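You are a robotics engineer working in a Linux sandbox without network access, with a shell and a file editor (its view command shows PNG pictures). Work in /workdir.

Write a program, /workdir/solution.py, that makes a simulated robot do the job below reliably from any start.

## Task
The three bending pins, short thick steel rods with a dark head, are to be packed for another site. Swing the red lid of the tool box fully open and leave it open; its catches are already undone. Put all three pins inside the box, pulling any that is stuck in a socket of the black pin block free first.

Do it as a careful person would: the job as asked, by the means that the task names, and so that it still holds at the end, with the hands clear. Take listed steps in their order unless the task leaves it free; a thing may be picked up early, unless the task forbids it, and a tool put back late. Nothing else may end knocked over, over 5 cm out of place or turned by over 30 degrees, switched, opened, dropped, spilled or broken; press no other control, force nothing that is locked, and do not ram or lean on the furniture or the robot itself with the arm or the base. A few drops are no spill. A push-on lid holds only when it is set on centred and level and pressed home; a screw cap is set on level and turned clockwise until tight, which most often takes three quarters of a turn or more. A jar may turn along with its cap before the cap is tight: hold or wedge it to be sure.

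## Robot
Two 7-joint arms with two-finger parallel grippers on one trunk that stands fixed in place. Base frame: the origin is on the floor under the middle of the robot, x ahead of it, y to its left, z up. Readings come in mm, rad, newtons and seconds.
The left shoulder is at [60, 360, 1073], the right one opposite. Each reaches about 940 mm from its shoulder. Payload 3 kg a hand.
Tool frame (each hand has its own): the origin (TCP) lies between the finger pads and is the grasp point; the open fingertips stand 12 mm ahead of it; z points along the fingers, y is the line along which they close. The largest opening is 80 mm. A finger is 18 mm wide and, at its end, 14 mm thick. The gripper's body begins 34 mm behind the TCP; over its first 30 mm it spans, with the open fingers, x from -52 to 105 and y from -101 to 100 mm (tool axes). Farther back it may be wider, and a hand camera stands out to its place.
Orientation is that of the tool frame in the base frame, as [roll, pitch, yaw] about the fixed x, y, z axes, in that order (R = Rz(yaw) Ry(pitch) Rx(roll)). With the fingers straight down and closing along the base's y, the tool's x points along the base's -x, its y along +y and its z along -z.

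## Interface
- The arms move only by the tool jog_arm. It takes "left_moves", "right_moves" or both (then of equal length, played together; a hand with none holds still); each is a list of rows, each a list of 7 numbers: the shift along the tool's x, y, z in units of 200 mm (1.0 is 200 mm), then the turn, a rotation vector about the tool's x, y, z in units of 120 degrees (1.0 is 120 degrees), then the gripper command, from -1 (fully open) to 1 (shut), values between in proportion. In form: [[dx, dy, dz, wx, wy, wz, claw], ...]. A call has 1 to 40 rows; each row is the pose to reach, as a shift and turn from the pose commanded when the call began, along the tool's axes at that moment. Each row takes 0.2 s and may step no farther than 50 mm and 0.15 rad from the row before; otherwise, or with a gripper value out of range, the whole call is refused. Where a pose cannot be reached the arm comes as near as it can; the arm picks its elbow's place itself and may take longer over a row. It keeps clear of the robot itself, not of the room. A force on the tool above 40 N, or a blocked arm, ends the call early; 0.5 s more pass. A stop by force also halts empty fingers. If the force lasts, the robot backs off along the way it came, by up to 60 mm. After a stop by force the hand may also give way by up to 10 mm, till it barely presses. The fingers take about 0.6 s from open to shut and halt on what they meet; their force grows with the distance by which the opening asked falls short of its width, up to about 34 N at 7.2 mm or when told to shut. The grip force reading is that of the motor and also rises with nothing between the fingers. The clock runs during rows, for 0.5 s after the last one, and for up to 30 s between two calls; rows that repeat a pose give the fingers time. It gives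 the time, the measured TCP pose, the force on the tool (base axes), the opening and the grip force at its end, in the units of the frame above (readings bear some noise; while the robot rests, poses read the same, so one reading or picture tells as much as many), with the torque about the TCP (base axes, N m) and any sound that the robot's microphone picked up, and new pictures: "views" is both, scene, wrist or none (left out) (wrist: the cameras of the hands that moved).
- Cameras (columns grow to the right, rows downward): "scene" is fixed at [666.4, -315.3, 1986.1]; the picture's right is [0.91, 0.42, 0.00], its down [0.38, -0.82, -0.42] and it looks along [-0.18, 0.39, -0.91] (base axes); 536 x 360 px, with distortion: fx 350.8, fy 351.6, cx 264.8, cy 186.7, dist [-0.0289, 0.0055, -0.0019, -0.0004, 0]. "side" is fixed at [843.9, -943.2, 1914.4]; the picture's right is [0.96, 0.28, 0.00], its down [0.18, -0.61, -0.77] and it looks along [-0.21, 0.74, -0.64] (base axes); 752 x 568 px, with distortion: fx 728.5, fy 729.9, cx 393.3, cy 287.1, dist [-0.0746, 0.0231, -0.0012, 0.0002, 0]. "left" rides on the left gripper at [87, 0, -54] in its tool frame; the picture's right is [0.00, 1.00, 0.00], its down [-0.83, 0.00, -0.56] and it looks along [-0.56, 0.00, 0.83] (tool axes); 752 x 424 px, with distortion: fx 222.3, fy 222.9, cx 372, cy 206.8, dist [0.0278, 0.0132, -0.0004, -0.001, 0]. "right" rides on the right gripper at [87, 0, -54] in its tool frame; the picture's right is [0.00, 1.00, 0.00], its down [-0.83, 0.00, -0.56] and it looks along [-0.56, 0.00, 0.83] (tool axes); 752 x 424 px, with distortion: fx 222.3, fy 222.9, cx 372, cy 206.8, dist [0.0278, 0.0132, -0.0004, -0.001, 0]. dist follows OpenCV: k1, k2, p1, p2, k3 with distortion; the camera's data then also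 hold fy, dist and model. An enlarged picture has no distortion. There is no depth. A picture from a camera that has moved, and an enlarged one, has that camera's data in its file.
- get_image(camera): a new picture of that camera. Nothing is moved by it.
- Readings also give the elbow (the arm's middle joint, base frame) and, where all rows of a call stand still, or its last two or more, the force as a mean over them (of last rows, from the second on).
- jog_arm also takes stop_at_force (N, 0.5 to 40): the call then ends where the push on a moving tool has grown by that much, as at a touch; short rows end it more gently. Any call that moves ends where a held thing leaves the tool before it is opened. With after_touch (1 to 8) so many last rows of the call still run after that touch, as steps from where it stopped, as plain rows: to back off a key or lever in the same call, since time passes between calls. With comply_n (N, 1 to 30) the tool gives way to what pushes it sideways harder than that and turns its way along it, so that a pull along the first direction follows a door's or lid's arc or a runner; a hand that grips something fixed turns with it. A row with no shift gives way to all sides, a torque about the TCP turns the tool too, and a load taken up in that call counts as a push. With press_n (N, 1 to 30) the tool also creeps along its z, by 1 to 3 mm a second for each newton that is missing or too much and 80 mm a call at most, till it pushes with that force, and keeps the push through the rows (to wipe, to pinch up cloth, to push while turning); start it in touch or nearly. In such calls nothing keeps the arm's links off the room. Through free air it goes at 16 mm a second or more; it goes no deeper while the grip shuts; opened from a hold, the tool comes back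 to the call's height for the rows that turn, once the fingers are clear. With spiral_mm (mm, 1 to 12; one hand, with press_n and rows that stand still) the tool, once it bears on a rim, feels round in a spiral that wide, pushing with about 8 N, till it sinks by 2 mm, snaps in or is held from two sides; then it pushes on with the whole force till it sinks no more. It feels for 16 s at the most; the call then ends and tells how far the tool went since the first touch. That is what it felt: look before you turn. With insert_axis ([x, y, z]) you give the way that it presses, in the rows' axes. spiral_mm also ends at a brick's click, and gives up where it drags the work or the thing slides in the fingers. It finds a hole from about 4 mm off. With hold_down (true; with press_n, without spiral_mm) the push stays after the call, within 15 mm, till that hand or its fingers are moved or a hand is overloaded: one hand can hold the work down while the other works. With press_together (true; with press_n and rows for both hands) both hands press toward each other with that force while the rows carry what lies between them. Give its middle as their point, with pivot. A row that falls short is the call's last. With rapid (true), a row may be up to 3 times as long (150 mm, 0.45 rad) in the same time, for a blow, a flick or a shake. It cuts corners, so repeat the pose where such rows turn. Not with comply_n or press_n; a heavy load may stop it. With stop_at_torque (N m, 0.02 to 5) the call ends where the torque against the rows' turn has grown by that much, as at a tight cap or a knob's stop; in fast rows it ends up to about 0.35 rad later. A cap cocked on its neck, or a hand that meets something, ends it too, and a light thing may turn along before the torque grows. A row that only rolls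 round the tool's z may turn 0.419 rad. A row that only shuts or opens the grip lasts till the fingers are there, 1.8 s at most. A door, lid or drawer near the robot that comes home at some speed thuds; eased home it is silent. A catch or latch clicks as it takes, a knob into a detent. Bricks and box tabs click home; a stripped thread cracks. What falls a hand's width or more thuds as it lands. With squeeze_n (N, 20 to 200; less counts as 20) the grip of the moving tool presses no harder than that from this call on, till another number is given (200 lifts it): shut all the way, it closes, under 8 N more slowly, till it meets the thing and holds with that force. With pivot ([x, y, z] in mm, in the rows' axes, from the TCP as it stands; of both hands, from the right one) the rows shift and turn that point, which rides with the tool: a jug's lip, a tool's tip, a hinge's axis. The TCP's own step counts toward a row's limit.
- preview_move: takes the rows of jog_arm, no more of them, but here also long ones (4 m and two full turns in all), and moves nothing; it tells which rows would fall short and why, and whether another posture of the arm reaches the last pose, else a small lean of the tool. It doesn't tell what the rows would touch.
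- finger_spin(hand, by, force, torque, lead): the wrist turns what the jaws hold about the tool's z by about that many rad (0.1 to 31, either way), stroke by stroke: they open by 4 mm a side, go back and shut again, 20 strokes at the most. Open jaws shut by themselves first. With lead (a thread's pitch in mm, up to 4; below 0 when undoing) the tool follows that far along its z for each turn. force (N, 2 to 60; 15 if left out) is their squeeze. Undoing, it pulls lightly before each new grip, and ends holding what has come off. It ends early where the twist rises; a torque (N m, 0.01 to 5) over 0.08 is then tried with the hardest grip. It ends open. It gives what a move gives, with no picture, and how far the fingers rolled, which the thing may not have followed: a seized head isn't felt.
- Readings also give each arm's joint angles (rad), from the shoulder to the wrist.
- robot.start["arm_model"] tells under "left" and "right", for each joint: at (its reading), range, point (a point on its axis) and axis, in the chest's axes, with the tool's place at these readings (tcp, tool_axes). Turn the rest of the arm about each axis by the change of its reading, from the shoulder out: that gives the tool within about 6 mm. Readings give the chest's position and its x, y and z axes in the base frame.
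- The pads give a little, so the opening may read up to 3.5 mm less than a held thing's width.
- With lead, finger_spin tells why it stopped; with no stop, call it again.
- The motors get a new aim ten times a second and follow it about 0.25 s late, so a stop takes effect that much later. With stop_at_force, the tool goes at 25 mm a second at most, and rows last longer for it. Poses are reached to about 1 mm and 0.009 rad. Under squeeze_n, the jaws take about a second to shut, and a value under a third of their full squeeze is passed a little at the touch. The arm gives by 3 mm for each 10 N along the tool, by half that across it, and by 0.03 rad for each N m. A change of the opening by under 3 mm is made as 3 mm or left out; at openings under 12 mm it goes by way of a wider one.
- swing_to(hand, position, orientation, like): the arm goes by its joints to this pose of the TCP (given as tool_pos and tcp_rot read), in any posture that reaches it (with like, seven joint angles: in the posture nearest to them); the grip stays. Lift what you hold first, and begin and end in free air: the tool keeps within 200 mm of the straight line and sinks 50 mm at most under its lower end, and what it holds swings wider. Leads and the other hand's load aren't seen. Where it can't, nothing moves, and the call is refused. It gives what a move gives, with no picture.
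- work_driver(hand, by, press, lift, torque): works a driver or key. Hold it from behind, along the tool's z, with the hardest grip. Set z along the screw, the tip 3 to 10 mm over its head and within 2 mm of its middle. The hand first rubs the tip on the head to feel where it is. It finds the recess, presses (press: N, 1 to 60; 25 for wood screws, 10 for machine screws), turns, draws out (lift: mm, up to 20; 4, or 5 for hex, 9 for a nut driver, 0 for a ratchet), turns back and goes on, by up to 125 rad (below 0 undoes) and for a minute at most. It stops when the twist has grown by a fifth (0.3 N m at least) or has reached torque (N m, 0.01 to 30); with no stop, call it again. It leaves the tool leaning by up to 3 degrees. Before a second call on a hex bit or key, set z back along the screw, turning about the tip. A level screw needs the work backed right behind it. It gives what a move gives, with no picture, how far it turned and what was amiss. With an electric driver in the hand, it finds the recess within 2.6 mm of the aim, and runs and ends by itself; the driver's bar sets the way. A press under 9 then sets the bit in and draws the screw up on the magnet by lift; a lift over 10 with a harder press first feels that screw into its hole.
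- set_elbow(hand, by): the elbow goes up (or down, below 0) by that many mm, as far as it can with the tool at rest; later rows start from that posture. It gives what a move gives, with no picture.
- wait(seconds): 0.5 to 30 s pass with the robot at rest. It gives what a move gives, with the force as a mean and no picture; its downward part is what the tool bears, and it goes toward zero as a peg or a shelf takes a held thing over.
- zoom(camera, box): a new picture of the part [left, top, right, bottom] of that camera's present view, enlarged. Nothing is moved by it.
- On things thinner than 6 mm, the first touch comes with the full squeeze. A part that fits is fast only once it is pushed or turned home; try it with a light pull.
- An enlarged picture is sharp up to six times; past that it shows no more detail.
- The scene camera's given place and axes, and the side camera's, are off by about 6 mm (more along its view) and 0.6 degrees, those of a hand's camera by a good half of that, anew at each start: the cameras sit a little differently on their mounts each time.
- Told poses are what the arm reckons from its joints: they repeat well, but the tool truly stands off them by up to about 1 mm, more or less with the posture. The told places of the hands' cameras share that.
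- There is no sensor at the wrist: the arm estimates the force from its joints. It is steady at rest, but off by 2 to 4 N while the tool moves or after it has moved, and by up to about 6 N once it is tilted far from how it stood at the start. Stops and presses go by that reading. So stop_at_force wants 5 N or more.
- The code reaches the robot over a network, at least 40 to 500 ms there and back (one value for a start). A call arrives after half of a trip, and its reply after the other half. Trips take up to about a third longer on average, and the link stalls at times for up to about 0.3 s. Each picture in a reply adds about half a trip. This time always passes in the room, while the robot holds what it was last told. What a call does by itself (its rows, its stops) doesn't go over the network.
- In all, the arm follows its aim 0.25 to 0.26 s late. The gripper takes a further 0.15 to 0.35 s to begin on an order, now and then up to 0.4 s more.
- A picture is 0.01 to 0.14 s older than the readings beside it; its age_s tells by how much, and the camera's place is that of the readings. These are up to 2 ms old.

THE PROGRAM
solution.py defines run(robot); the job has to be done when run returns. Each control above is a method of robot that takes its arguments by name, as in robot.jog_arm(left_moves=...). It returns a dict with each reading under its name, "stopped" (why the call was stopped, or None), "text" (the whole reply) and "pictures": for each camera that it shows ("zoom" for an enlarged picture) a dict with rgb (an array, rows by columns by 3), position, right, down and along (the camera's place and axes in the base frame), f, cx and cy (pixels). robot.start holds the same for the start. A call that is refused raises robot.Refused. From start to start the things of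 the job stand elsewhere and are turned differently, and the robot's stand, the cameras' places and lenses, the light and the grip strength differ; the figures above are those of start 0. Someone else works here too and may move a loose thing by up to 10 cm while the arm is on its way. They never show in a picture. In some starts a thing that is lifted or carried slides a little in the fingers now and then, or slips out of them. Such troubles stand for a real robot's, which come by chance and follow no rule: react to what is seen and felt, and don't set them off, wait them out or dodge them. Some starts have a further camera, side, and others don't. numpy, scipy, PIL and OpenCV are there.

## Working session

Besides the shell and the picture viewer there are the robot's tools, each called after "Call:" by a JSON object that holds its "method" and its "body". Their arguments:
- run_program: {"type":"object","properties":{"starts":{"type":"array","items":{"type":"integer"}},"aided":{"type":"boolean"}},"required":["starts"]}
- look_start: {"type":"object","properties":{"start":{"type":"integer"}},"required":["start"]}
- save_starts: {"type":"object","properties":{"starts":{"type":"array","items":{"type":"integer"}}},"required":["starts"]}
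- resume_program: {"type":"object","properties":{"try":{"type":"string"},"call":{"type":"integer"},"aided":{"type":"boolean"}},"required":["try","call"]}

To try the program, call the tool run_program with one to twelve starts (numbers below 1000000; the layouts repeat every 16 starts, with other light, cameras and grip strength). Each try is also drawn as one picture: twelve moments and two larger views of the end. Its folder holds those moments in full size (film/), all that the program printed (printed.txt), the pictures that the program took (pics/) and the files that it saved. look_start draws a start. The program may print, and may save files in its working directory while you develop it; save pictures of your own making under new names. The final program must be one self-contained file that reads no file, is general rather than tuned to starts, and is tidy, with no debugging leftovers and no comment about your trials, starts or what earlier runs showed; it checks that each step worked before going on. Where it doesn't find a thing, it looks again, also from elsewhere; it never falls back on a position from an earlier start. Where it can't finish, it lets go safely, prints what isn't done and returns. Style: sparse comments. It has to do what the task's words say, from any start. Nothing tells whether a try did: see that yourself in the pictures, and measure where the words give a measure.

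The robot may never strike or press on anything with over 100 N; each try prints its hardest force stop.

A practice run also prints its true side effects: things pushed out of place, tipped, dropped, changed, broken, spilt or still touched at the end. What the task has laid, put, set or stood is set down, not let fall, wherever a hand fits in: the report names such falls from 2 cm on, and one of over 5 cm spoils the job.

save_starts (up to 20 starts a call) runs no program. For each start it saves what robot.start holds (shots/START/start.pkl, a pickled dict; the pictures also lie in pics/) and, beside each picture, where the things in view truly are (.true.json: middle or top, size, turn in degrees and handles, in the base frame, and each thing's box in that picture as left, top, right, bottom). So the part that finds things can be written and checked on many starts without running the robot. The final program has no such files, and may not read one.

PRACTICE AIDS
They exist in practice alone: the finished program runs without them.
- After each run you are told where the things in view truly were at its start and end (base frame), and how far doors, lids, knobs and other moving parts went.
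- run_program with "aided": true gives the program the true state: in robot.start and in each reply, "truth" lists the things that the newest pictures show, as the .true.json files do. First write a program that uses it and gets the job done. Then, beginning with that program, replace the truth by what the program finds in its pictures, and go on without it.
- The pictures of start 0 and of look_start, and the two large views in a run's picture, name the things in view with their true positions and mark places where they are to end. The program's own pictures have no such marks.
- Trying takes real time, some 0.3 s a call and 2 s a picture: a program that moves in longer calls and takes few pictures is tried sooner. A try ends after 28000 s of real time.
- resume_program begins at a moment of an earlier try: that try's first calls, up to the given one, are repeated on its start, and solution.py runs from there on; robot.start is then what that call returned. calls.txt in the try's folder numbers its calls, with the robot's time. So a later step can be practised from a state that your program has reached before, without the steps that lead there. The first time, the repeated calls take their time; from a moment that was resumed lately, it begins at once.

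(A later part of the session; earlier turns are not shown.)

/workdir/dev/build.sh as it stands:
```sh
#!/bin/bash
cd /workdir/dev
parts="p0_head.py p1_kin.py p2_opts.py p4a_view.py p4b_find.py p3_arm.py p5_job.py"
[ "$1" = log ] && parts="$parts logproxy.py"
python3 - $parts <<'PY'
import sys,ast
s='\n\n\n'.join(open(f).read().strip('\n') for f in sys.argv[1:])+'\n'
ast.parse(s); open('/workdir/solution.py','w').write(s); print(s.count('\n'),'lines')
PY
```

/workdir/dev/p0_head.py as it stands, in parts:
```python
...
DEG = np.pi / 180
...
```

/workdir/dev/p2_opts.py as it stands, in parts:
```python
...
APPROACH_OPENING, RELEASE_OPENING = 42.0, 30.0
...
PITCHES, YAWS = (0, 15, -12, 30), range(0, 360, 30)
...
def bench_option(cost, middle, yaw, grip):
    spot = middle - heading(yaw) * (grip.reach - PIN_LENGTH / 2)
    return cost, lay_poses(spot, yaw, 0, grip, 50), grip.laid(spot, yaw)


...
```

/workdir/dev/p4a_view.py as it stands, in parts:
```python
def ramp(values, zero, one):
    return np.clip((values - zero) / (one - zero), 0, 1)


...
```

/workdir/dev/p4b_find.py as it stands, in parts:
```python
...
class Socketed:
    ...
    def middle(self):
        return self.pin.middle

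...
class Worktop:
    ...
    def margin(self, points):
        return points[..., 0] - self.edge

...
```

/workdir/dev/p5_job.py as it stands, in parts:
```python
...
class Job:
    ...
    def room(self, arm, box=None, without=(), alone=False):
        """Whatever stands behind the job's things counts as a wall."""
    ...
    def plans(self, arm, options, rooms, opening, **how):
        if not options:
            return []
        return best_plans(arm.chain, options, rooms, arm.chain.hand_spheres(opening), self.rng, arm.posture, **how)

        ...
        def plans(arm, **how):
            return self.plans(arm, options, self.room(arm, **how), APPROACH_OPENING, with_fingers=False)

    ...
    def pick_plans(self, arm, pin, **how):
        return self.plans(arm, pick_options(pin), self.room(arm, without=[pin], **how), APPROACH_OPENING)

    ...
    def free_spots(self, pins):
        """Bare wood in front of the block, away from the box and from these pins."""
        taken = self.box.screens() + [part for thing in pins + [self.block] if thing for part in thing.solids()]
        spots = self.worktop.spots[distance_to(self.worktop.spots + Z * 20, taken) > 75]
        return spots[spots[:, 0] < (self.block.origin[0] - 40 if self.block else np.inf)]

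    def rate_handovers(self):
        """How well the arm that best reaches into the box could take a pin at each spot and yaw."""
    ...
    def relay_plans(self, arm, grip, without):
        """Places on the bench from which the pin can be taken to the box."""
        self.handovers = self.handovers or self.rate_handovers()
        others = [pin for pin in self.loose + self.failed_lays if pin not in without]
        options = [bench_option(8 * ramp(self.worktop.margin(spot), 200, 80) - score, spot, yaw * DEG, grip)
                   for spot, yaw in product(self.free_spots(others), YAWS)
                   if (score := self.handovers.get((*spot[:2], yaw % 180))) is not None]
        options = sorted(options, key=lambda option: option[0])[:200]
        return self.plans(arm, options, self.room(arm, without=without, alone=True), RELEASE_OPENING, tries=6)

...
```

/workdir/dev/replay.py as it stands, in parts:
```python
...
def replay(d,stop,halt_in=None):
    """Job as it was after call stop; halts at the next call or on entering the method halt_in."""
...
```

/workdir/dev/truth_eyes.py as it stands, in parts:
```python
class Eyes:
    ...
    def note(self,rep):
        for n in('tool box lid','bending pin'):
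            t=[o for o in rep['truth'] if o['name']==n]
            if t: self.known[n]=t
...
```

```bash
cd /workdir/dev && cat logproxy.py replay.py t_r1.py mock.py mockrun.py events.py showlog.py; ls ../runs
```

```text
import pickle as _pk, time as _time, traceback as _tb, sys as _sys
class _Log:
    def __init__(s,robot):
        s._r=robot; s.start=robot.start; s.Refused=robot.Refused; s.log=[('start','',{},s._strip(robot.start),0)]; s.t0=_time.process_time()
    def _strip(s,rep):
        d={k:v for k,v in rep.items() if k!='pictures'}
        d['pictures']={n:{k:v for k,v in p.items() if k!='rgb'} for n,p in (rep.get('pictures') or {}).items()}
        return d
    def __getattr__(s,name):
        f=getattr(s._r,name)
        def g(**kw):
            st=[x.name for x in _tb.extract_stack()[:-1]]; st=st[max([0]+[i for i,n in enumerate(st) if n=='run']):]
            t=_time.process_time()-s.t0
            try: rep=f(**kw)
            except s.Refused as e:
                s.log.append((name,'/'.join(st[1:]),kw,{'refused':str(e)},t)); s.t0=_time.process_time(); raise
            s.log.append((name,'/'.join(st[1:]),kw,s._strip(rep),t)); s.t0=_time.process_time()
            return rep
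        return g
NOTES=[]
_run=run
def run(robot):
    r=_Log(robot)
    try: _run(r)
    except Exception: print(_tb.format_exc()[-1500:])
    finally:
        _pk.dump({'log':r.log,'notes':NOTES},open('log.pkl','wb'))
import pickle,glob,os,cv2,sys,numpy as np,time
np.set_printoptions(precision=2,suppress=True,linewidth=170)
class Halt(BaseException): pass
class Replay:
    class Refused(Exception): pass
    def __init__(s,d,stop):
        d='/workdir/runs/'+d; s.L=pickle.load(open(d+'/log.pkl','rb'))['log']; s.stop=stop; s.i=0
        files=[f for f in sorted(glob.glob(d+'/pics/*.png')) if not os.path.basename(f).startswith('000_')]
        for i,(name,st,kw,rep,cpu) in enumerate(s.L):
            for cam,p in rep.get('pictures',{}).items():
                f=f'{d}/pics/000_{cam}.png' if i==0 else files.pop(0)
                if i<=stop: p['rgb']=cv2.imread(f)[:,:,::-1].copy()
        s.start=s.L[0][3]
    def __getattr__(s,name):
        def g(**kw):
            s.i+=1
            if s.i>s.stop: raise Halt
            n,st,k,rep,cpu=s.L[s.i]; assert n==name,(s.i,n,name)
            if 'refused' in rep: raise s.Refused(rep['refused'])
            return rep
        return g
def replay(d,stop,halt_in=None):
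    """Job as it was after call stop; halts at the next call or on entering the method halt_in."""
    import types
    m=types.ModuleType('sol'); sys.modules['sol']=m; G=m.__dict__
    exec(open(f'/workdir/runs/{d}/solution.py').read(),G)
    R=Replay(d,stop); job=G['Job'](R)
    if halt_in:
        f=getattr(G['Job'],halt_in)
        def h(self,*a,**k):
            if R.i>=stop: raise Halt
            return f(self,*a,**k)
        setattr(G['Job'],halt_in,h)
    try: job.do()
    except Halt: pass
    if halt_in: setattr(G['Job'],halt_in,f)
    return job,G
from replay import *
job,G=replay('010_start211',int(sys.argv[1]),'choose_pin'); globals().update({k:v for k,v in G.items() if not k.startswith('__')})
print(job.box,job.loose,job.packed)
for arm in job.arms: print(arm.side,[round(best_score(job.box_plans(arm,LEVEL_GRIP,alone=True)),1) for _ in range(2)])
print(job.handovers and len(job.handovers))
H=job.rate_handovers(); print(len(H),sorted({(int(k[0]),int(k[1])) for k in H}))
for pin in job.loose:
    for arm in job.arms:
        P=job.pick_plans(arm,pin,alone=True); print('   ',arm.side,[(round(p.score),round(p.gap),p.note) for p in P[:1]])
        if P: print('       relay',[(round(p.score),round(p.gap),p.note.middle) for p in job.relay_plans(arm,P[0].note,[pin])[:3]])
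import pickle,json,time,sys
np.set_printoptions(precision=2,suppress=True,linewidth=160)
def tag():
    f=sys._getframe(); n=[]
    while f: n+=[f.f_code.co_name]*(f.f_code.co_name!='g'); f=f.f_back
    return (n[n.index('next_step')-1] if 'next_step' in n else 'end')+('~' if 'travel' in n else '')
class Mock:
    class Refused(Exception): pass
    def __init__(s,i,box=None):
        s.start=st=pickle.load(open(f'/workdir/shots/{i}/start.pkl','rb'))
        T=sum([json.load(open(f'/workdir/shots/{i}/pics/000_{c}.true.json'))['things'] for c in('scene','right','left')],[])
        b=[o for o in T if o['name']=='tool box'][0]; yaw=(b['yaw']-90)*DEG; s.box=box or Box(np.array([*b['centre'][:2],900.])-3*heading(yaw),yaw)
        cs=sorted({tuple(o['centre']) for o in T if o['name']=='bending pin'},key=lambda c:c[1])
        s.pins=[Pin(np.array(c)+Z*57.5,-Z) if c[2]>940 else Pin(np.array(c)-Y*57.5,Y) for c in cs]
        s.block=Block(np.array([*np.mean([p.top for p in s.pins if p.upright],0)[:2],900]),np.pi/2); k=s.block.origin
        s.clutter={n:solid(k+c,h) for n,c,h in(('jug',[154,215,0],[60,60,150]),('oil',[174,376,0],[32,58,250]),('spray',[160,561,0],[42,45,255]),('vbase',[-310,648,0],[112,93,40]),('vice',[-320,640,0],[100,45,112]),('jaws',[-343,640,0],[35,76,124]),('dish',[-178,-280,0],[68,75,42]),('stand',[0,-260,0],[15,15,158]))}
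        s.ch={h:Chain(st,h) for h in('left','right')}; s.q={h:s.ch[h].rest.copy() for h in s.ch}; s.op={h:80. for h in s.ch}; s.held={h:None for h in s.ch}
        s.t=0; s.n=0; st.update(s.reply()); s.trace=[]; s.slip=None
    def pose(s,h): p,R=s.ch[h].forward(s.q[h]); return p[0],R[0]
    def reply(s):
        r={'stopped':None,'text':'','clock':s.t}; s.n+=1
        for h in s.ch:
            p,R=s.pose(h); r.update({h+'_tool_pos':p,h+'_tcp_rot':Rotation.from_matrix(R).as_euler('xyz'),h+'_joint angles':s.q[h],h+'_opening':s.op[h],h+'_ft_force':[0,0,0]})
        return r
    def get_image(s,camera): return {'pictures':{camera:None}}
    def swing_to(s,hand,position,orientation,like):
        for q in np.linspace(s.q[hand],like,7): s.trace.append((hand,q,s.held[hand] not in(None,'lid','wall'),s.op[hand],tag()))
        s.q[hand]=np.array(like); s.t+=2.2; return s.reply()
    def jog_arm(s,**kw):
        h='left' if 'left_moves' in kw else 'right'; rows=np.array(kw[h+'_moves']); p0,R0=s.pose(h); assert 0<len(rows)<=40
        for r in rows:
            s.q[h]=s.ch[h].solve(s.q[h][None],p0+R0@r[:3]*200,R0@turn(r[3:6],120*DEG),4)[0][0]; s.t+=.3; s.trace.append((h,s.q[h],False,s.op[h],tag()))
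        p,R=s.pose(h); want=(1-rows[-1,6])*40
        if want<5 and s.held[h] is None:
            s.op[h]=0
            if np.linalg.norm(p-s.box.on_lid(TAB))<15: s.held[h]='lid'; s.op[h]=70
            if abs(s.box.local(p)[0]-101)<5 and abs(s.box.local(p)[2]-112)<5: s.held[h]='wall'; s.op[h]=3; s.p0=p
            for q in s.pins:
                if distance_to(p[None],q.solids())[0]<2: s.held[h]=(q,(q.top-p)@R,q.way@R); s.op[h]=19; s.pins=[x for x in s.pins if x is not q]; break
        elif want>=5:
            if s.held[h]=='lid':
                s.box=replace(s.box,lid=LID_OPEN if p[2]>1200 else 0)
                if distance_to(s.box.on_lid(np.array([[-104,y,176] for y in range(-190,191,10)])),[s.clutter['jaws']]).min()<0: s.box=Box(s.box.origin+[-12,8,0],s.box.yaw,91*DEG)
            elif s.held[h]=='wall': s.box=s.box.moved(p-s.p0,np.zeros(3))
            elif s.held[h]:
                q,t,w=s.held[h]; d=np.linalg.norm(t); way=unit((R@w)*[1,1,0]); s.pins.append(Pin(p-way*d-Z*3,way))
            s.held[h]=None; s.op[h]=want
        return s.reply()
    def near(s):
        out={}
        for h in s.ch:
            Q=np.array([t[1] for t in s.trace if t[0]==h]); c,r=s.ch[h].spheres(Q,s.ch[h].hand_spheres(50)[0]); r=r.copy(); r[:len(s.ch[h].arm_spheres[0])]-=12
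            tags=[t[4] for t in s.trace if t[0]==h]
            for n,o in s.clutter.items(): d=(distance_to(c,[o])-r).min(1); out[n]=min(out.get(n,(999,'')),(d.min(),tags[d.argmin()]))
        P=np.array([s.ch[h].forward(q)[0][0] for h,q,held,op,_ in s.trace if held]).reshape(-1,3); P=P[~s.box.covers(P)]
        return ' '.join(f'{n}{v:.0f}@{t}' for n,(v,t) in out.items() if v<30)+(f' edge{(P[:,0]-s.block.origin[0]+345).min():.0f}({((P[:,0]-s.block.origin[0]+345)<30).mean():.2f}) top{P[:,2].max()-900:.0f}' if len(P) else '')
class HandCamera:
    def __init__(s,p): pass
    def view(s,*a): return 'view'
def fit(views,thing,*a,**k): return M.box,1.
def spot_box(*a): return M.box
refind_box=spot_box
def spot_block(*a): return M.block
def standing_pins(*a): return [p for p in M.pins if p.upright]
def lying_pins(*a): return [p for p in M.pins if not p.upright and not M.box.covers(p.middle)]
def packed_pins(*a): return [p for p in M.pins if M.box.covers(p.middle)]
def refind_pin(view,pin,*a): return min([p for p in M.pins if np.linalg.norm(p.middle-pin.middle)<150],key=lambda p:np.linalg.norm(p.middle-pin.middle),default=None)
class Worktop(Worktop):
    def __init__(s,*a):
        k=M.block.origin; s.edge=k[0]-348; g=k+np.array([[x,y,0] for x in range(-258,100,30) for y in range(-290,600,30)])
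        s.spots=g[distance_to(g+Z*5,list(M.clutter.values()))>75]
        x,y=np.meshgrid(np.arange(250,1051,3.),np.arange(-750,751,3.),indexing='ij'); P=np.stack([x,y,0*x+905],-1); s.corner=P[0,0]-Z*5
        s.to_clutter=np.maximum(distance_to(P,list(M.clutter.values())),0)
exec(''.join(open(f'/workdir/dev/{f}.py').read()+'\n' for f in ['p0_head','p1_kin','p2_opts','p4a_view','p4b_find','p3_arm','p5_job','mock']))
def traced(name,fmt):
    f=getattr(Job,name)
    def g(self,*a,**k):
        r=f(self,*a,**k); out.append(fmt(self,a,r)); return r
    setattr(Job,name,g)
last={}
ot=Job.travel
def tr(self,arm,plans):
    p=ot(self,arm,plans); last['p']=p; last['a']=arm.side[0]; return p
Job.travel=tr
traced('open_lid',lambda s,a,r:f"lid{last['a']}{np.round(np.array(last['p'].note)/[DEG,DEG,1]).astype(int)}g{last['p'].gap:.0f}")
traced('pick',lambda s,a,r:f"|{last['a']}({last['p'].note.slope/DEG:.0f},{last['p'].note.reach:.0f})g{last['p'].gap:.0f}")
traced('make_room_for_lid',lambda s,a,r:f"shift{last['a']}g{last['p'].gap:.0f}")
def fl(s,a,_):
    r=last['p'].note; return (f"box({s.box.local(r.middle)[1]:.0f})" if s.box.covers(r.middle) else f"relay({r.middle[0]:.0f},{r.middle[1]:.0f})")+f"g{last['p'].gap:.0f}"
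traced('lay',fl)
def print2(*a): out.append(' '.join(map(str,a))[:60]) if not str(a[0]).startswith('Done') else None
import builtins; print=print2
def go(i,box=None,edit=None):
    global M,out
    out=[]; M=Mock(i,box); t0=time.time()
    if edit: edit(M)
    run(M)
    builtins.print(i,sum(bool(M.box.covers(p.middle)) for p in M.pins),f'{M.t:.0f}s cpu{time.time()-t0:.0f}',*out,'#',M.near(),flush=True)
if __name__=='__main__':
    for i in map(int,sys.argv[1:] or range(16)): go(i)
import pickle,sys,numpy as np,glob
np.set_printoptions(precision=0,suppress=True,linewidth=200)
for d in sys.argv[1:]:
  for d in sorted(glob.glob('/workdir/runs/'+d)):
    L=pickle.load(open(d+'/log.pkl','rb'))['log']; print(d.split('/')[-1],'cpu',int(sum(x[4] for x in L)),'max',int(max(x[4] for x in L)))
    prev=L[0][3]; pins=None; line=''
    for i,(name,st,kw,rep,cpu) in enumerate(L):
        h=kw.get('hand') or kw.get('camera') or ('left' if 'left_moves' in kw else 'right')
        tag='/'.join(x for x in st.split('/') if x not in('do','jog','swing','g','view','attempt','next_step'))
        if 'refused' in rep: print('  ',i,tag,'REFUSED',rep['refused'][:150]); continue
        if h+'_opening' in rep:
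            lost=14<prev[h+'_opening']<29 and rep[h+'_opening']<10
            if lost or rep.get('stopped'): print('  ',i,h[0],tag,'LOST' if lost else '',np.array(prev[h+'_tool_pos']),'->',np.array(rep[h+'_tool_pos']),np.array(rep[h+'_ft_force']),str(rep.get('stopped'))[:70])
            if name=='swing_to':
                dq=np.abs(np.array(kw['like'])-rep[h+'_joint angles']).max()
                if dq>0.4: print('  ',i,h[0],tag,'dq',round(dq,2))
            snd=[x for x in rep.get('text','').split('\n') if 'heard' in x.lower() or 'sound' in x.lower() or 'thud' in x]
            if snd: print('  ',i,h[0],tag,snd)
            prev=rep
        if name=='get_image' and 'truth' in rep and ('aim_at' not in st):
            P=sorted(tuple(int(v) for v in o['centre']) for o in rep['truth'] if o['name']=='bending pin')
            if len(P)==3 and P!=pins: print('  ',i,h[0],tag.split('/')[0],P); pins=P
import pickle,sys,numpy as np,glob
np.set_printoptions(precision=1,suppress=True,linewidth=200)
d=sys.argv[1]; L=pickle.load(open(glob.glob(f'/workdir/runs/{d}/**/log.pkl',recursive=True)[0],'rb'))
a=int(sys.argv[2]) if len(sys.argv)>2 else 0; b=int(sys.argv[3]) if len(sys.argv)>3 else 9999
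for i,(name,st,kw,rep,cpu) in enumerate(L['log']):
    if not a<=i<=b: continue
    h=kw.get('hand') or kw.get('camera') or ('left' if 'left_moves' in kw else 'right')
    s=f"{i} {rep.get('clock','')} {name[:4]} {h[0]} {'/'.join(x for x in st.split('/') if x not in('do','jog','swing','g','view'))} cpu{cpu:.1f}"
    if 'refused' in rep: print(s,'REFUSED',rep['refused']); continue
    if h+'_tool_pos' in rep and name not in('get_image','zoom'):
        s+=f" p{np.round(rep[h+'_tool_pos']).astype(int)} F{np.round(rep[h+'_ft_force']).astype(int)} op{rep[h+'_opening']}"
        if name=='swing_to': s+=f" dq{np.abs(np.array(kw['like'])-rep[h+'_joint angles']).max():.2f}"
        else: s+=f" n{len(kw.get(h+'_moves',[]))}"
    if rep.get('stopped'): s+=' STOP '+str(rep['stopped'])
    s+=' '.join(x for x in rep.get('text','').split('\n') if 'heard' in x.lower())
    if name in('get_image','zoom') and 'truth' in rep: s+=' '+str([[int(v) for v in o['centre']] for o in rep['truth'] if o['name']=='bending pin'])
    print(s)
for n in L['notes']:
    if a<=n[0]<=b: print(*n)
002_start0
003_start5
004_start5
005_start5
006_start16
006_start19
006_start22
006_start28
009_start208
009_start209
009_start210
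009_start211
009_start212
009_start213
009_start214
009_start215
010_start211
010_start215
010_start216
010_start217
010_start218
010_start219
010_start220
010_start221
010_start222
010_start223
```

```bash
cd /workdir/dev && cat > t_r3.py <<'EOF'
from replay import *
job,G=replay('010_start211',53,'choose_pin'); globals().update({k:v for k,v in G.items() if not k.startswith('__')})
print(job.box,job.loose,job.packed)
H=job.rate_handovers(); print(len(H))
arm=job.arms[0]
for pin in job.loose:
    P=job.pick_plans(arm,pin,alone=True); grip=P[0].note; print(grip)
    others=[p for p in job.loose if p is not pin]
    options = [bench_option(8 * ramp(job.worktop.margin(spot), 200, 80) - score, spot, yaw * DEG, grip)
                   for spot, yaw in product(job.free_spots(others), YAWS)
                   if (score := H.get((*spot[:2], yaw % 180))) is not None]
    options = sorted(options, key=lambda option: option[0])
    print(len(options),[tuple(o[2].middle[:2].round()) for o in options[:200:20]])
    t=time.time()
    R=job.plans(arm, options, job.room(arm, without=[pin], alone=True), RELEASE_OPENING, tries=6)
    print(time.time()-t,[(round(p.score),round(p.gap),p.note.middle) for p in R[:3]])
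EOF
timeout 550 python3 t_r3.py
```

```text
Box(origin=array([558.97, 190.77, 900.  ]), yaw=np.float64(1.399546566091604), lid=1.8325957145940461) [Pin(top=array([ 749.12, -179.88, 1023.  ]), way=array([-0., -0., -1.])), Pin(top=array([ 749.12,  -79.88, 1023.  ]), way=array([-0., -0., -1.]))] [Pin(top=array([506.79, 288.08, 915.  ]), way=array([-0.17, -0.99,  0.  ]))]
205
Grip(slope=1.1344640137963142, reach=87.0, head_first=False)
410 [(np.float64(640.0), np.float64(420.0)), (np.float64(640.0), np.float64(510.0)), (np.float64(670.0), np.float64(570.0)), (np.float64(670.0), np.float64(540.0)), (np.float64(670.0), np.float64(450.0)), (np.float64(700.0), np.float64(600.0)), (np.float64(700.0), np.float64(480.0)), (np.float64(670.0), np.float64(420.0)), (np.float64(700.0), np.float64(510.0)), (np.float64(700.0), np.float64(540.0))]
0.9465043544769287 [(54, 14, array([ 520., -240.,  911.])), (54, 14, array([ 520., -210.,  911.])), (54, 14, array([ 520., -240.,  911.]))]
Grip(slope=1.1344640137963142, reach=87.0, head_first=False)
410 [(np.float64(640.0), np.float64(420.0)), (np.float64(640.0), np.float64(510.0)), (np.float64(670.0), np.float64(570.0)), (np.float64(670.0), np.float64(540.0)), (np.float64(670.0), np.float64(450.0)), (np.float64(700.0), np.float64(600.0)), (np.float64(700.0), np.float64(480.0)), (np.float64(670.0), np.float64(420.0)), (np.float64(700.0), np.float64(510.0)), (np.float64(700.0), np.float64(540.0))]
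0.7113966941833496 [(54, 14, array([ 580., -210.,  911.])), (54, 14, array([ 550., -210.,  911.])), (54, 14, array([ 520., -240.,  911.]))]
```

```bash
cd /workdir/dev && python3 - <<'EOF'
s=open('p5_job.py').read()
s=s.replace("        options = sorted(options, key=lambda option: option[0])[:200]\n","")
open('p5_job.py','w').write(s)
EOF
(timeout 560 python3 mockrun.py 3 6 13 8 7 > m1.txt 2>&1 &) ; timeout 560 python3 mockrun.py 0 1 2 4 5 > m2.txt 2>&1; sleep 20; cat m1.txt m2.txt; ./build.sh log
```

```text
3 3 283s cpu34 lidl[30 30  1]g14 |l(-12,64)g14 box(76)g12 |r(65,87)g14 relay(550,-210)g14 |l(-12,55)g14 box(28)g12 |r(65,87)g14 relay(550,-210)g14 |l(-12,64)g14 box(-20)g12 #  edge86(0.00) top425
6 3 276s cpu45 lidl[30 15  1]g14 |r(65,87)g14 relay(550,-170)g14 |l(0,55)g14 box(60)g12 |l(30,76)g13 box(-6)g13 |r(65,87)g14 relay(550,-200)g14 |l(0,64)g14 box(-76)g12 #  edge50(0.00) top420
13 3 259s cpu33 lidl[30 45  1]g14 |r(0,64)g14 box(76)g12 |r(65,87)g14 relay(540,-240)g14 |r(0,64)g14 box(28)g12 |r(55,87)g14 relay(540,-240)g14 |r(0,64)g14 box(-20)g11 # dish14@pick edge72(0.00) top439
8 3 239s cpu34 lidl[40  0 -1]g14 |r(65,87)g14 box(68)g10 |l(-12,55)g14 box(20)g12 |r(65,87)g14 relay(580,-180)g14 |l(15,64)g14 box(-44)g11 # vice10@open_lid edge105(0.00) top435
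0 3 200s cpu15 lidr[40 60 -1]g14 |r(0,64)g14 box(-76)g12 |r(65,87)g14 box(-20)g10 |r(70,106)g5 box(28)g9 # dish12@pick edge167(0.00) top267
1 3 183s cpu25 lidr[30 30  1]g14 |r(0,64)g14 box(76)g12 |r(65,87)g14 box(28)g10 |r(45,87)g6 box(-38)g8 # dish12@pick stand19@lay~ edge121(0.00) top382
2 3 194s cpu28 lidr[30 45  1]g14 |r(0,64)g14 box(68)g12 |r(65,87)g14 box(20)g10 |r(65,87)g14 box(-28)g10 # dish12@pick edge59(0.00) top373
4 3 190s cpu27 lidl[22  0  1]g14 |r(65,87)g14 box(-84)g8 |r(65,87)g14 box(-36)g10 |r(0,64)g14 box(12)g12 # dish12@pick edge167(0.00) top239
5 3 233s cpu47 lidl[30  0  1]g14 |l(65,87)g14 box(-76)g10 |r(65,87)g14 box(-12)g10 |r(0,64)g14 relay(610,-140)g14 |r(0,64)g14 relay(610,-140)g14 |r(0,64)g14 box(36)g12 # dish19@pick edge167(0.00) top233
1540 lines
```

Call:
{"method": "run_program", "body": {"starts": [227,230,237,231,232,229,234,225,243,246,224,226], "aided": true}}

```text
start 227: the program ran to its end; ended at 341 s after 146 calls; force stops 0; side effects: none; picture: runs/011_start227/film.png
truly, at the start (base frame, mm): tool box lid middle [559.0, 191.0, 1067.0], turned to -0.0 degrees (shut 0.0, open 105.0); bending pin middle [748.0, -180.0, 965.0], turned 0.0 degrees; tool box middle [559.0, 190.0, 963.0], turned 171.0 degrees; bending pin middle [748.0, -80.0, 965.0], turned 0.0 degrees; bending pin middle [570.0, -267.0, 910.0], turned 0.0 degrees
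truly, at the end (base frame, mm): tool box lid middle [529.0, 14.0, 1118.0], turned to 105.0 degrees (shut 0.0, open 105.0); bending pin middle [539.0, 212.0, 915.0], turned 172.0 degrees; tool box middle [557.0, 189.0, 963.0], turned 171.0 degrees; bending pin middle [600.0, 195.0, 914.0], turned -9.0 degrees; bending pin middle [491.0, 205.0, 915.0], turned 170.0 degrees; vice jaw middle [408.0, 510.0, 970.0], slid to -0.0 (shut 0.0, open 80.0); vice screw bar middle [333.0, 510.0, 946.0], turned to -0.0 degrees (shut 0.0, open 200.0)
truly, parts that move: tool box lid turns from 0 (shut) to 105 (open) degrees: -0 at the start, -0 to 105 on the way, 105 at the end; right tool box catch turns from 0 (shut) to 90 (open) degrees: 90 at the start, 90 to 90 on the way, 90 at the end; left tool box catch turns from 0 (shut) to 90 (open) degrees: 90 at the start, 90 to 90 on the way, 90 at the end; vice jaw slides from 0 (shut) to 80 (open) mm: -0 at the start, -0 to -0 on the way, -0 at the end; vice screw bar turns from 0 (shut) to 200 (open) degrees: -0 at the start, -0 to -0 on the way, -0 at the end; anti-spatter spray bottle trigger turns from 0 (shut) to 20 (open) degrees: -0 at the start, -0 to -0 on the way, -0 at the end
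Done: the lid is open and the pins are in the box

start 230: the program ran to its end; ended at 487 s after 220 calls; force stops 0; side effects: none; picture: runs/011_start230/film.png
truly, at the start (base frame, mm): tool box lid middle [560.0, 180.0, 1067.0], turned to -0.0 degrees (shut 0.0, open 105.0); bending pin middle [748.0, -230.0, 965.0], turned 0.0 degrees; tool box middle [560.0, 179.0, 963.0], turned 157.0 degrees; bending pin middle [748.0, -130.0, 965.0], turned 0.0 degrees; bending pin middle [570.0, -317.0, 910.0], turned 0.0 degrees
truly, at the end (base frame, mm): tool box lid middle [491.0, 16.0, 1118.0], turned to 105.0 degrees (shut 0.0, open 105.0); bending pin middle [569.0, 196.0, 915.0], turned -20.0 degrees; tool box middle [559.0, 179.0, 963.0], turned 157.0 degrees; bending pin middle [623.0, 179.0, 915.0], turned 159.0 degrees; bending pin middle [489.0, 229.0, 915.0], turned -42.0 degrees; vice jaw middle [408.0, 460.0, 970.0], slid to -0.0 (shut 0.0, open 80.0); vice screw bar middle [333.0, 460.0, 946.0], turned to -0.0 degrees (shut 0.0, open 200.0)
truly, parts that move: tool box lid turns from 0 (shut) to 105 (open) degrees: -0 at the start, -0 to 105 on the way, 105 at the end; right tool box catch turns from 0 (shut) to 90 (open) degrees: 90 at the start, 90 to 90 on the way, 90 at the end; left tool box catch turns from 0 (shut) to 90 (open) degrees: 90 at the start, 90 to 90 on the way, 90 at the end; vice jaw slides from 0 (shut) to 80 (open) mm: -0 at the start, -0 to -0 on the way, -0 at the end; anti-spatter spray bottle trigger turns from 0 (shut) to 20 (open) degrees: -0 at the start, -0 to -0 on the way, -0 at the end; vice screw bar turns from 0 (shut) to 200 (open) degrees: -0 at the start, -0 to -0 on the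 way, -0 at the end
Trouble: the pin slipped out of the fingers
Trouble: the pin slipped out of the fingers
Done: the lid is open and the pins are in the box

start 237: the program ran to its end; ended at 337 s after 133 calls; force stops 0; side effects: none; picture: runs/011_start237/film.png
truly, at the start (base frame, mm): tool box lid middle [621.0, 146.0, 1067.0], turned to -0.0 degrees (shut 0.0, open 105.0); bending pin middle [798.0, -180.0, 965.0], turned 0.0 degrees; tool box middle [621.0, 145.0, 963.0], turned -177.0 degrees; bending pin middle [798.0, -80.0, 965.0], turned 0.0 degrees; bending pin middle [620.0, -267.0, 910.0], turned 0.0 degrees
truly, at the end (base frame, mm): tool box lid middle [630.0, -33.0, 1118.0], turned to 105.0 degrees (shut 0.0, open 105.0); bending pin middle [595.0, 160.0, 914.0], turned 5.0 degrees; tool box middle [622.0, 145.0, 963.0], turned -177.0 degrees; bending pin middle [645.0, 164.0, 915.0], turned 3.0 degrees; bending pin middle [547.0, 159.0, 914.0], turned -178.0 degrees; vice screw bar middle [383.0, 510.0, 946.0], turned to -0.0 degrees (shut 0.0, open 200.0); vice jaw middle [458.0, 510.0, 970.0], slid to -0.0 (shut 0.0, open 80.0)
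truly, parts that move: tool box lid turns from 0 (shut) to 105 (open) degrees: -0 at the start, -0 to 105 on the way, 105 at the end; right tool box catch turns from 0 (shut) to 90 (open) degrees: 90 at the start, 90 to 90 on the way, 90 at the end; left tool box catch turns from 0 (shut) to 90 (open) degrees: 90 at the start, 90 to 90 on the way, 90 at the end; vice jaw slides from 0 (shut) to 80 (open) mm: -0 at the start, -0 to -0 on the way, -0 at the end; vice screw bar turns from 0 (shut) to 200 (open) degrees: -0 at the start, -0 to -0 on the way, -0 at the end; anti-spatter spray bottle trigger turns from 0 (shut) to 20 (open) degrees: -0 at the start, -0 to -0 on the way, -0 at the end
Done: the lid is open and the pins are in the box

start 231: the program ran to its end; ended at 273 s after 96 calls; force stops 0; side effects: none; picture: runs/011_start231/film.png
truly, at the start (base frame, mm): tool box lid middle [592.0, 217.0, 1067.0], turned to -0.0 degrees (shut 0.0, open 105.0); bending pin middle [748.0, -230.0, 965.0], turned 0.0 degrees; tool box middle [592.0, 218.0, 963.0], turned -6.0 degrees; bending pin middle [748.0, -130.0, 965.0], turned 0.0 degrees; bending pin middle [570.0, -317.0, 910.0], turned 0.0 degrees; left tool box catch middle [468.0, 98.0, 986.0], turned to 90.0 degrees (shut 0.0, open 90.0)
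truly, at the end (base frame, mm): tool box lid middle [599.0, 377.0, 1132.0], turned to 90.9 degrees (shut 0.0, open 105.0); bending pin middle [570.0, 233.0, 915.0], turned -27.0 degrees; tool box middle [583.0, 225.0, 963.0], turned -6.0 degrees; bending pin middle [509.0, 241.0, 915.0], turned -8.0 degrees; bending pin middle [638.0, 248.0, 915.0], turned -26.0 degrees; vice jaw middle [408.0, 460.0, 970.0], slid to -0.0 (shut 0.0, open 80.0); vice screw bar middle [333.0, 460.0, 946.0], turned to 0.0 degrees (shut 0.0, open 200.0)
truly, parts that move: tool box lid turns from 0 (shut) to 105 (open) degrees: -0 at the start, -0 to 103.8 on the way, 90.9 at the end; left tool box catch turns from 0 (shut) to 90 (open) degrees: 90 at the start, 90 to 90 on the way, 90 at the end; right tool box catch turns from 0 (shut) to 90 (open) degrees: 90 at the start, 90 to 90 on the way, 90 at the end; anti-spatter spray bottle trigger turns from 0 (shut) to 20 (open) degrees: -0 at the start, -0 to -0 on the way, -0 at the end; vice jaw slides from 0 (shut) to 80 (open) mm: -0 at the start, -0 to -0 on the way, -0 at the end; vice screw bar turns from 0 (shut) to 200 (open) degrees: -0 at the start, -0 to -0 on the way, 0 at the end
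Done: the lid is open and the pins are in the box

start 232: the program ran to its end; ended at 331 s after 134 calls; force stops 0; side effects: none; picture: runs/011_start232/film.png
truly, at the start (base frame, mm): tool box lid middle [591.0, 213.0, 1067.0], turned to -0.0 degrees (shut 0.0, open 105.0); bending pin middle [748.0, -180.0, 965.0], turned 0.0 degrees; tool box middle [592.0, 212.0, 963.0], turned -169.0 degrees; bending pin middle [748.0, -80.0, 965.0], turned 0.0 degrees; bending pin middle [570.0, -267.0, 910.0], turned 0.0 degrees; right tool box catch middle [457.0, 320.0, 986.0], turned to 90.0 degrees (shut 0.0, open 90.0); left tool box catch middle [677.0, 362.0, 986.0], turned to 90.0 degrees (shut 0.0, open 90.0)
truly, at the end (base frame, mm): tool box lid middle [625.0, 37.0, 1118.0], turned to 105.0 degrees (shut 0.0, open 105.0); bending pin middle [538.0, 196.0, 914.0], turned -169.0 degrees; tool box middle [592.0, 211.0, 963.0], turned -169.0 degrees; bending pin middle [632.0, 197.0, 914.0], turned 13.0 degrees; bending pin middle [571.0, 228.0, 915.0], turned 11.0 degrees; vice jaw middle [408.0, 510.0, 970.0], slid to -0.0 (shut 0.0, open 80.0); vice screw bar middle [333.0, 510.0, 946.0], turned to -0.0 degrees (shut 0.0, open 200.0)
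truly, parts that move: tool box lid turns from 0 (shut) to 105 (open) degrees: -0 at the start, -0 to 105 on the way, 105 at the end; right tool box catch turns from 0 (shut) to 90 (open) degrees: 90 at the start, 90 to 90 on the way, 90 at the end; left tool box catch turns from 0 (shut) to 90 (open) degrees: 90 at the start, 90 to 90 on the way, 90 at the end; anti-spatter spray bottle trigger turns from 0 (shut) to 20 (open) degrees: -0 at the start, -0 to -0 on the way, -0 at the end; vice jaw slides from 0 (shut) to 80 (open) mm: -0 at the start, -0 to -0 on the way, -0 at the end; vice screw bar turns from 0 (shut) to 200 (open) degrees: -0 at the start, -0 to -0 on the way, -0 at the end
Trouble: the pin has been moved
Done: the lid is open and the pins are in the box

start 229: the program ran to its end; ended at 271 s after 110 calls; force stops 0; side effects: none; picture: runs/011_start229/film.png
truly, at the start (base frame, mm): tool box lid middle [560.0, 232.0, 1067.0], turned to -0.0 degrees (shut 0.0, open 105.0); bending pin middle [748.0, -230.0, 965.0], turned 0.0 degrees; tool box middle [559.0, 234.0, 963.0], turned 15.0 degrees; bending pin middle [748.0, -130.0, 965.0], turned 0.0 degrees; bending pin middle [570.0, -317.0, 910.0], turned 0.0 degrees
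truly, at the end (base frame, mm): tool box lid middle [513.0, 405.0, 1118.0], turned to 105.0 degrees (shut 0.0, open 105.0); bending pin middle [471.0, 212.0, 915.0], turned -143.0 degrees; tool box middle [558.0, 233.0, 963.0], turned 15.0 degrees; bending pin middle [537.0, 229.0, 914.0], turned 33.0 degrees; bending pin middle [604.0, 226.0, 915.0], turned 15.0 degrees; vice jaw middle [408.0, 460.0, 970.0], slid to -0.0 (shut 0.0, open 80.0)
truly, parts that move: tool box lid turns from 0 (shut) to 105 (open) degrees: -0 at the start, -0 to 105 on the way, 105 at the end; left tool box catch turns from 0 (shut) to 90 (open) degrees: 90 at the start, 90 to 90 on the way, 90 at the end; right tool box catch turns from 0 (shut) to 90 (open) degrees: 90 at the start, 90 to 90 on the way, 90 at the end; vice jaw slides from 0 (shut) to 80 (open) mm: -0 at the start, -0 to -0 on the way, -0 at the end; vice screw bar turns from 0 (shut) to 200 (open) degrees: -0 at the start, -0 to -0 on the way, -0 at the end; anti-spatter spray bottle trigger turns from 0 (shut) to 20 (open) degrees: -0 at the start, -0 to -0 on the way, -0 at the end
Done: the lid is open and the pins are in the box

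start 234: the program ran to its end; ended at 301 s after 138 calls; force stops 0; side effects: none; picture: runs/011_start234/film.png
truly, at the start (base frame, mm): tool box lid middle [577.0, 237.0, 1067.0], turned to -0.0 degrees (shut 0.0, open 105.0); bending pin middle [748.0, -180.0, 965.0], turned 0.0 degrees; tool box middle [577.0, 236.0, 963.0], turned -156.0 degrees; bending pin middle [748.0, -80.0, 965.0], turned 0.0 degrees; bending pin middle [570.0, -267.0, 910.0], turned 0.0 degrees; right tool box catch middle [421.0, 310.0, 986.0], turned to 90.0 degrees (shut 0.0, open 90.0)
truly, at the end (base frame, mm): tool box lid middle [651.0, 75.0, 1118.0], turned to 105.0 degrees (shut 0.0, open 105.0); bending pin middle [520.0, 205.0, 915.0], turned 46.0 degrees; tool box middle [578.0, 236.0, 963.0], turned -156.0 degrees; bending pin middle [644.0, 267.0, 915.0], turned -174.0 degrees; bending pin middle [594.0, 223.0, 915.0], turned 25.0 degrees; vice jaw middle [408.0, 510.0, 970.0], slid to -0.0 (shut 0.0, open 80.0); vice screw bar middle [333.0, 510.0, 946.0], turned to -0.0 degrees (shut 0.0, open 200.0); right tool box catch middle [421.0, 311.0, 986.0], turned to 90.0 degrees (shut 0.0, open 90.0)
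truly, parts that move: tool box lid turns from 0 (shut) to 105 (open) degrees: -0 at the start, -0 to 105 on the way, 105 at the end; right tool box catch turns from 0 (shut) to 90 (open) degrees: 90 at the start, 90 to 90 on the way, 90 at the end; left tool box catch turns from 0 (shut) to 90 (open) degrees: 90 at the start, 90 to 90 on the way, 90 at the end; vice jaw slides from 0 (shut) to 80 (open) mm: -0 at the start, -0 to -0 on the way, -0 at the end; anti-spatter spray bottle trigger turns from 0 (shut) to 20 (open) degrees: -0 at the start, -0 to -0 on the way, -0 at the end; vice screw bar turns from 0 (shut) to 200 (open) degrees: -0 at the start, -0 to -0 on the way, -0 at the end
Trouble: the pin slipped out of the fingers
Done: the lid is open and the pins are in the box

start 225: the program ran to its end; ended at 255 s after 94 calls; force stops 0; side effects: none; picture: runs/011_start225/film.png
truly, at the start (base frame, mm): tool box lid middle [472.0, 111.0, 1067.0], turned to -0.0 degrees (shut 0.0, open 105.0); bending pin middle [698.0, -180.0, 965.0], turned 0.0 degrees; tool box middle [473.0, 111.0, 963.0], turned -91.0 degrees; bending pin middle [698.0, -80.0, 965.0], turned 0.0 degrees; bending pin middle [520.0, -267.0, 910.0], turned 0.0 degrees; left tool box catch middle [344.0, 226.0, 986.0], turned to 90.0 degrees (shut 0.0, open 90.0)
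truly, at the end (base frame, mm): tool box lid middle [652.0, 108.0, 1118.0], turned to 105.0 degrees (shut 0.0, open 105.0); bending pin middle [476.0, 86.0, 915.0], turned 87.0 degrees; tool box middle [474.0, 113.0, 963.0], turned -91.0 degrees; bending pin middle [479.0, 149.0, 914.0], turned 108.0 degrees; bending pin middle [453.0, 36.0, 915.0], turned 88.0 degrees; vice jaw middle [358.0, 510.0, 970.0], slid to -0.0 (shut 0.0, open 80.0); vice screw bar middle [283.0, 510.0, 946.0], turned to -0.0 degrees (shut 0.0, open 200.0)
truly, parts that move: tool box lid turns from 0 (shut) to 105 (open) degrees: -0 at the start, -0 to 105 on the way, 105 at the end; left tool box catch turns from 0 (shut) to 90 (open) degrees: 90 at the start, 90 to 90 on the way, 90 at the end; right tool box catch turns from 0 (shut) to 90 (open) degrees: 90 at the start, 90 to 90 on the way, 90 at the end; vice jaw slides from 0 (shut) to 80 (open) mm: -0 at the start, -0 to -0 on the way, -0 at the end; vice screw bar turns from 0 (shut) to 200 (open) degrees: -0 at the start, -0 to -0 on the way, -0 at the end
Done: the lid is open and the pins are in the box

start 243: the program ran to its end; ended at 443 s after 177 calls; force stops 0; side effects: none; picture: runs/011_start243/film.png
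truly, at the start (base frame, mm): tool box lid middle [559.0, 191.0, 1067.0], turned to -0.0 degrees (shut 0.0, open 105.0); bending pin middle [748.0, -180.0, 965.0], turned 0.0 degrees; tool box middle [559.0, 190.0, 963.0], turned 171.0 degrees; bending pin middle [748.0, -80.0, 965.0], turned 0.0 degrees; bending pin middle [570.0, -267.0, 910.0], turned 0.0 degrees
truly, at the end (base frame, mm): tool box lid middle [530.0, 14.0, 1118.0], turned to 105.0 degrees (shut 0.0, open 105.0); bending pin middle [550.0, 213.0, 915.0], turned 173.0 degrees; tool box middle [558.0, 190.0, 963.0], turned 171.0 degrees; bending pin middle [612.0, 202.0, 914.0], turned 171.0 degrees; bending pin middle [503.0, 214.0, 915.0], turned 171.0 degrees; vice jaw middle [408.0, 510.0, 970.0], slid to -0.0 (shut 0.0, open 80.0); vice screw bar middle [333.0, 510.0, 946.0], turned to -0.0 degrees (shut 0.0, open 200.0)
truly, parts that move: tool box lid turns from 0 (shut) to 105 (open) degrees: -0 at the start, -0 to 105 on the way, 105 at the end; right tool box catch turns from 0 (shut) to 90 (open) degrees: 90 at the start, 90 to 90 on the way, 90 at the end; left tool box catch turns from 0 (shut) to 90 (open) degrees: 90 at the start, 90 to 90 on the way, 90 at the end; vice jaw slides from 0 (shut) to 80 (open) mm: -0 at the start, -0 to -0 on the way, -0 at the end; vice screw bar turns from 0 (shut) to 200 (open) degrees: -0 at the start, -0 to -0 on the way, -0 at the end; anti-spatter spray bottle trigger turns from 0 (shut) to 20 (open) degrees: -0 at the start, -0 to -0 on the way, -0 at the end; right workbench drawer slides from 0 (shut) to 415 (open) mm: 0 at the start, 0 to 0 on the way, 0 at the end
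Trouble: the pin slipped out of the fingers
Done: the lid is open and the pins are in the box

start 246: the program ran to its end; ended at 341 s after 147 calls; force stops 0; side effects: none; picture: runs/011_start246/film.png
truly, at the start (base frame, mm): tool box lid middle [560.0, 180.0, 1067.0], turned to -0.0 degrees (shut 0.0, open 105.0); bending pin middle [748.0, -230.0, 965.0], turned 0.0 degrees; tool box middle [560.0, 179.0, 963.0], turned 157.0 degrees; bending pin middle [748.0, -130.0, 965.0], turned 0.0 degrees; bending pin middle [570.0, -317.0, 910.0], turned 0.0 degrees
truly, at the end (base frame, mm): tool box lid middle [490.0, 16.0, 1118.0], turned to 105.0 degrees (shut 0.0, open 105.0); bending pin middle [559.0, 197.0, 915.0], turned -20.0 degrees; tool box middle [558.0, 180.0, 963.0], turned 157.0 degrees; bending pin middle [606.0, 185.0, 915.0], turned -21.0 degrees; bending pin middle [489.0, 225.0, 915.0], turned -43.0 degrees; vice jaw middle [408.0, 460.0, 970.0], slid to -0.0 (shut 0.0, open 80.0); vice screw bar middle [333.0, 460.0, 946.0], turned to -0.0 degrees (shut 0.0, open 200.0)
truly, parts that move: tool box lid turns from 0 (shut) to 105 (open) degrees: -0 at the start, -0 to 105 on the way, 105 at the end; right tool box catch turns from 0 (shut) to 90 (open) degrees: 90 at the start, 90 to 90 on the way, 90 at the end; left tool box catch turns from 0 (shut) to 90 (open) degrees: 90 at the start, 90 to 90 on the way, 90 at the end; vice jaw slides from 0 (shut) to 80 (open) mm: -0 at the start, -0 to -0 on the way, -0 at the end; anti-spatter spray bottle trigger turns from 0 (shut) to 20 (open) degrees: -0 at the start, -0 to -0 on the way, -0 at the end; vice screw bar turns from 0 (shut) to 200 (open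) degrees: -0 at the start, -0 to -0 on the way, -0 at the end
Done: the lid is open and the pins are in the box

start 224: the program ran to its end; ended at 319 s after 137 calls; force stops 0; side effects: none; picture: runs/011_start224/film.png
truly, at the start (base frame, mm): tool box lid middle [643.0, 109.0, 1067.0], turned to -0.0 degrees (shut 0.0, open 105.0); bending pin middle [798.0, -130.0, 965.0], turned 0.0 degrees; tool box middle [643.0, 110.0, 963.0], turned 0.0 degrees; bending pin middle [798.0, -30.0, 965.0], turned 0.0 degrees; bending pin middle [620.0, -217.0, 910.0], turned 0.0 degrees
truly, at the end (base frame, mm): tool box lid middle [640.0, 289.0, 1118.0], turned to 105.0 degrees (shut 0.0, open 105.0); bending pin middle [557.0, 110.0, 915.0], turned -158.0 degrees; tool box middle [641.0, 112.0, 963.0], turned 0.0 degrees; bending pin middle [612.0, 133.0, 915.0], turned -158.0 degrees; bending pin middle [676.0, 97.0, 915.0], turned -160.0 degrees
truly, parts that move: tool box lid turns from 0 (shut) to 105 (open) degrees: -0 at the start, -0 to 105 on the way, 105 at the end; left tool box catch turns from 0 (shut) to 90 (open) degrees: 90 at the start, 90 to 90 on the way, 90 at the end; right tool box catch turns from 0 (shut) to 90 (open) degrees: 90 at the start, 90 to 90 on the way, 90 at the end; vice jaw slides from 0 (shut) to 80 (open) mm: -0 at the start, -0 to -0 on the way, -0 at the end; left workbench drawer slides from 0 (shut) to 415 (open) mm: 0 at the start, 0 to 0 on the way, 0 at the end; anti-spatter spray bottle trigger turns from 0 (shut) to 20 (open) degrees: -0 at the start, -0 to -0 on the way, -0 at the end; parts scale tare button slides from 0 (shut) to 2 (open) mm: -0 at the start, -0 to -0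 on the way, -0 at the end
Trouble: the pin has been moved
Trouble: the pin slipped out of the fingers
Done: the lid is open and the pins are in the box

start 226: the program ran to its end; ended at 238 s after 101 calls; force stops 0; side effects: none; picture: runs/011_start226/film.png
truly, at the start (base frame, mm): tool box lid middle [511.0, 193.0, 1067.0], turned to -0.0 degrees (shut 0.0, open 105.0); bending pin middle [698.0, -180.0, 965.0], turned 0.0 degrees; tool box middle [513.0, 193.0, 963.0], turned -110.0 degrees; bending pin middle [698.0, -80.0, 965.0], turned 0.0 degrees; bending pin middle [520.0, -267.0, 910.0], turned 0.0 degrees
truly, at the end (base frame, mm): tool box lid middle [680.0, 132.0, 1118.0], turned to 105.0 degrees (shut 0.0, open 105.0); bending pin middle [507.0, 165.0, 914.0], turned 70.0 degrees; tool box middle [513.0, 193.0, 963.0], turned -110.0 degrees; bending pin middle [523.0, 210.0, 914.0], turned 70.0 degrees; bending pin middle [467.0, 128.0, 914.0], turned 69.0 degrees; vice jaw middle [358.0, 510.0, 970.0], slid to -0.0 (shut 0.0, open 80.0); vice screw bar middle [283.0, 510.0, 946.0], turned to -0.0 degrees (shut 0.0, open 200.0); left tool box catch middle [428.0, 344.0, 986.0], turned to 90.0 degrees (shut 0.0, open 90.0)
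truly, parts that move: tool box lid turns from 0 (shut) to 105 (open) degrees: -0 at the start, -0 to 105 on the way, 105 at the end; right tool box catch turns from 0 (shut) to 90 (open) degrees: 90 at the start, 90 to 90 on the way, 90 at the end; left tool box catch turns from 0 (shut) to 90 (open) degrees: 90 at the start, 90 to 90 on the way, 90 at the end; vice jaw slides from 0 (shut) to 80 (open) mm: -0 at the start, -0 to -0 on the way, -0 at the end; vice screw bar turns from 0 (shut) to 200 (open) degrees: -0 at the start, -0 to -0 on the way, -0 at the end; anti-spatter spray bottle trigger turns from 0 (shut) to 20 (open) degrees: -0 at the start, -0 to -0 on the way, -0 at the end
Done: the lid is open and the pins are in the box
```

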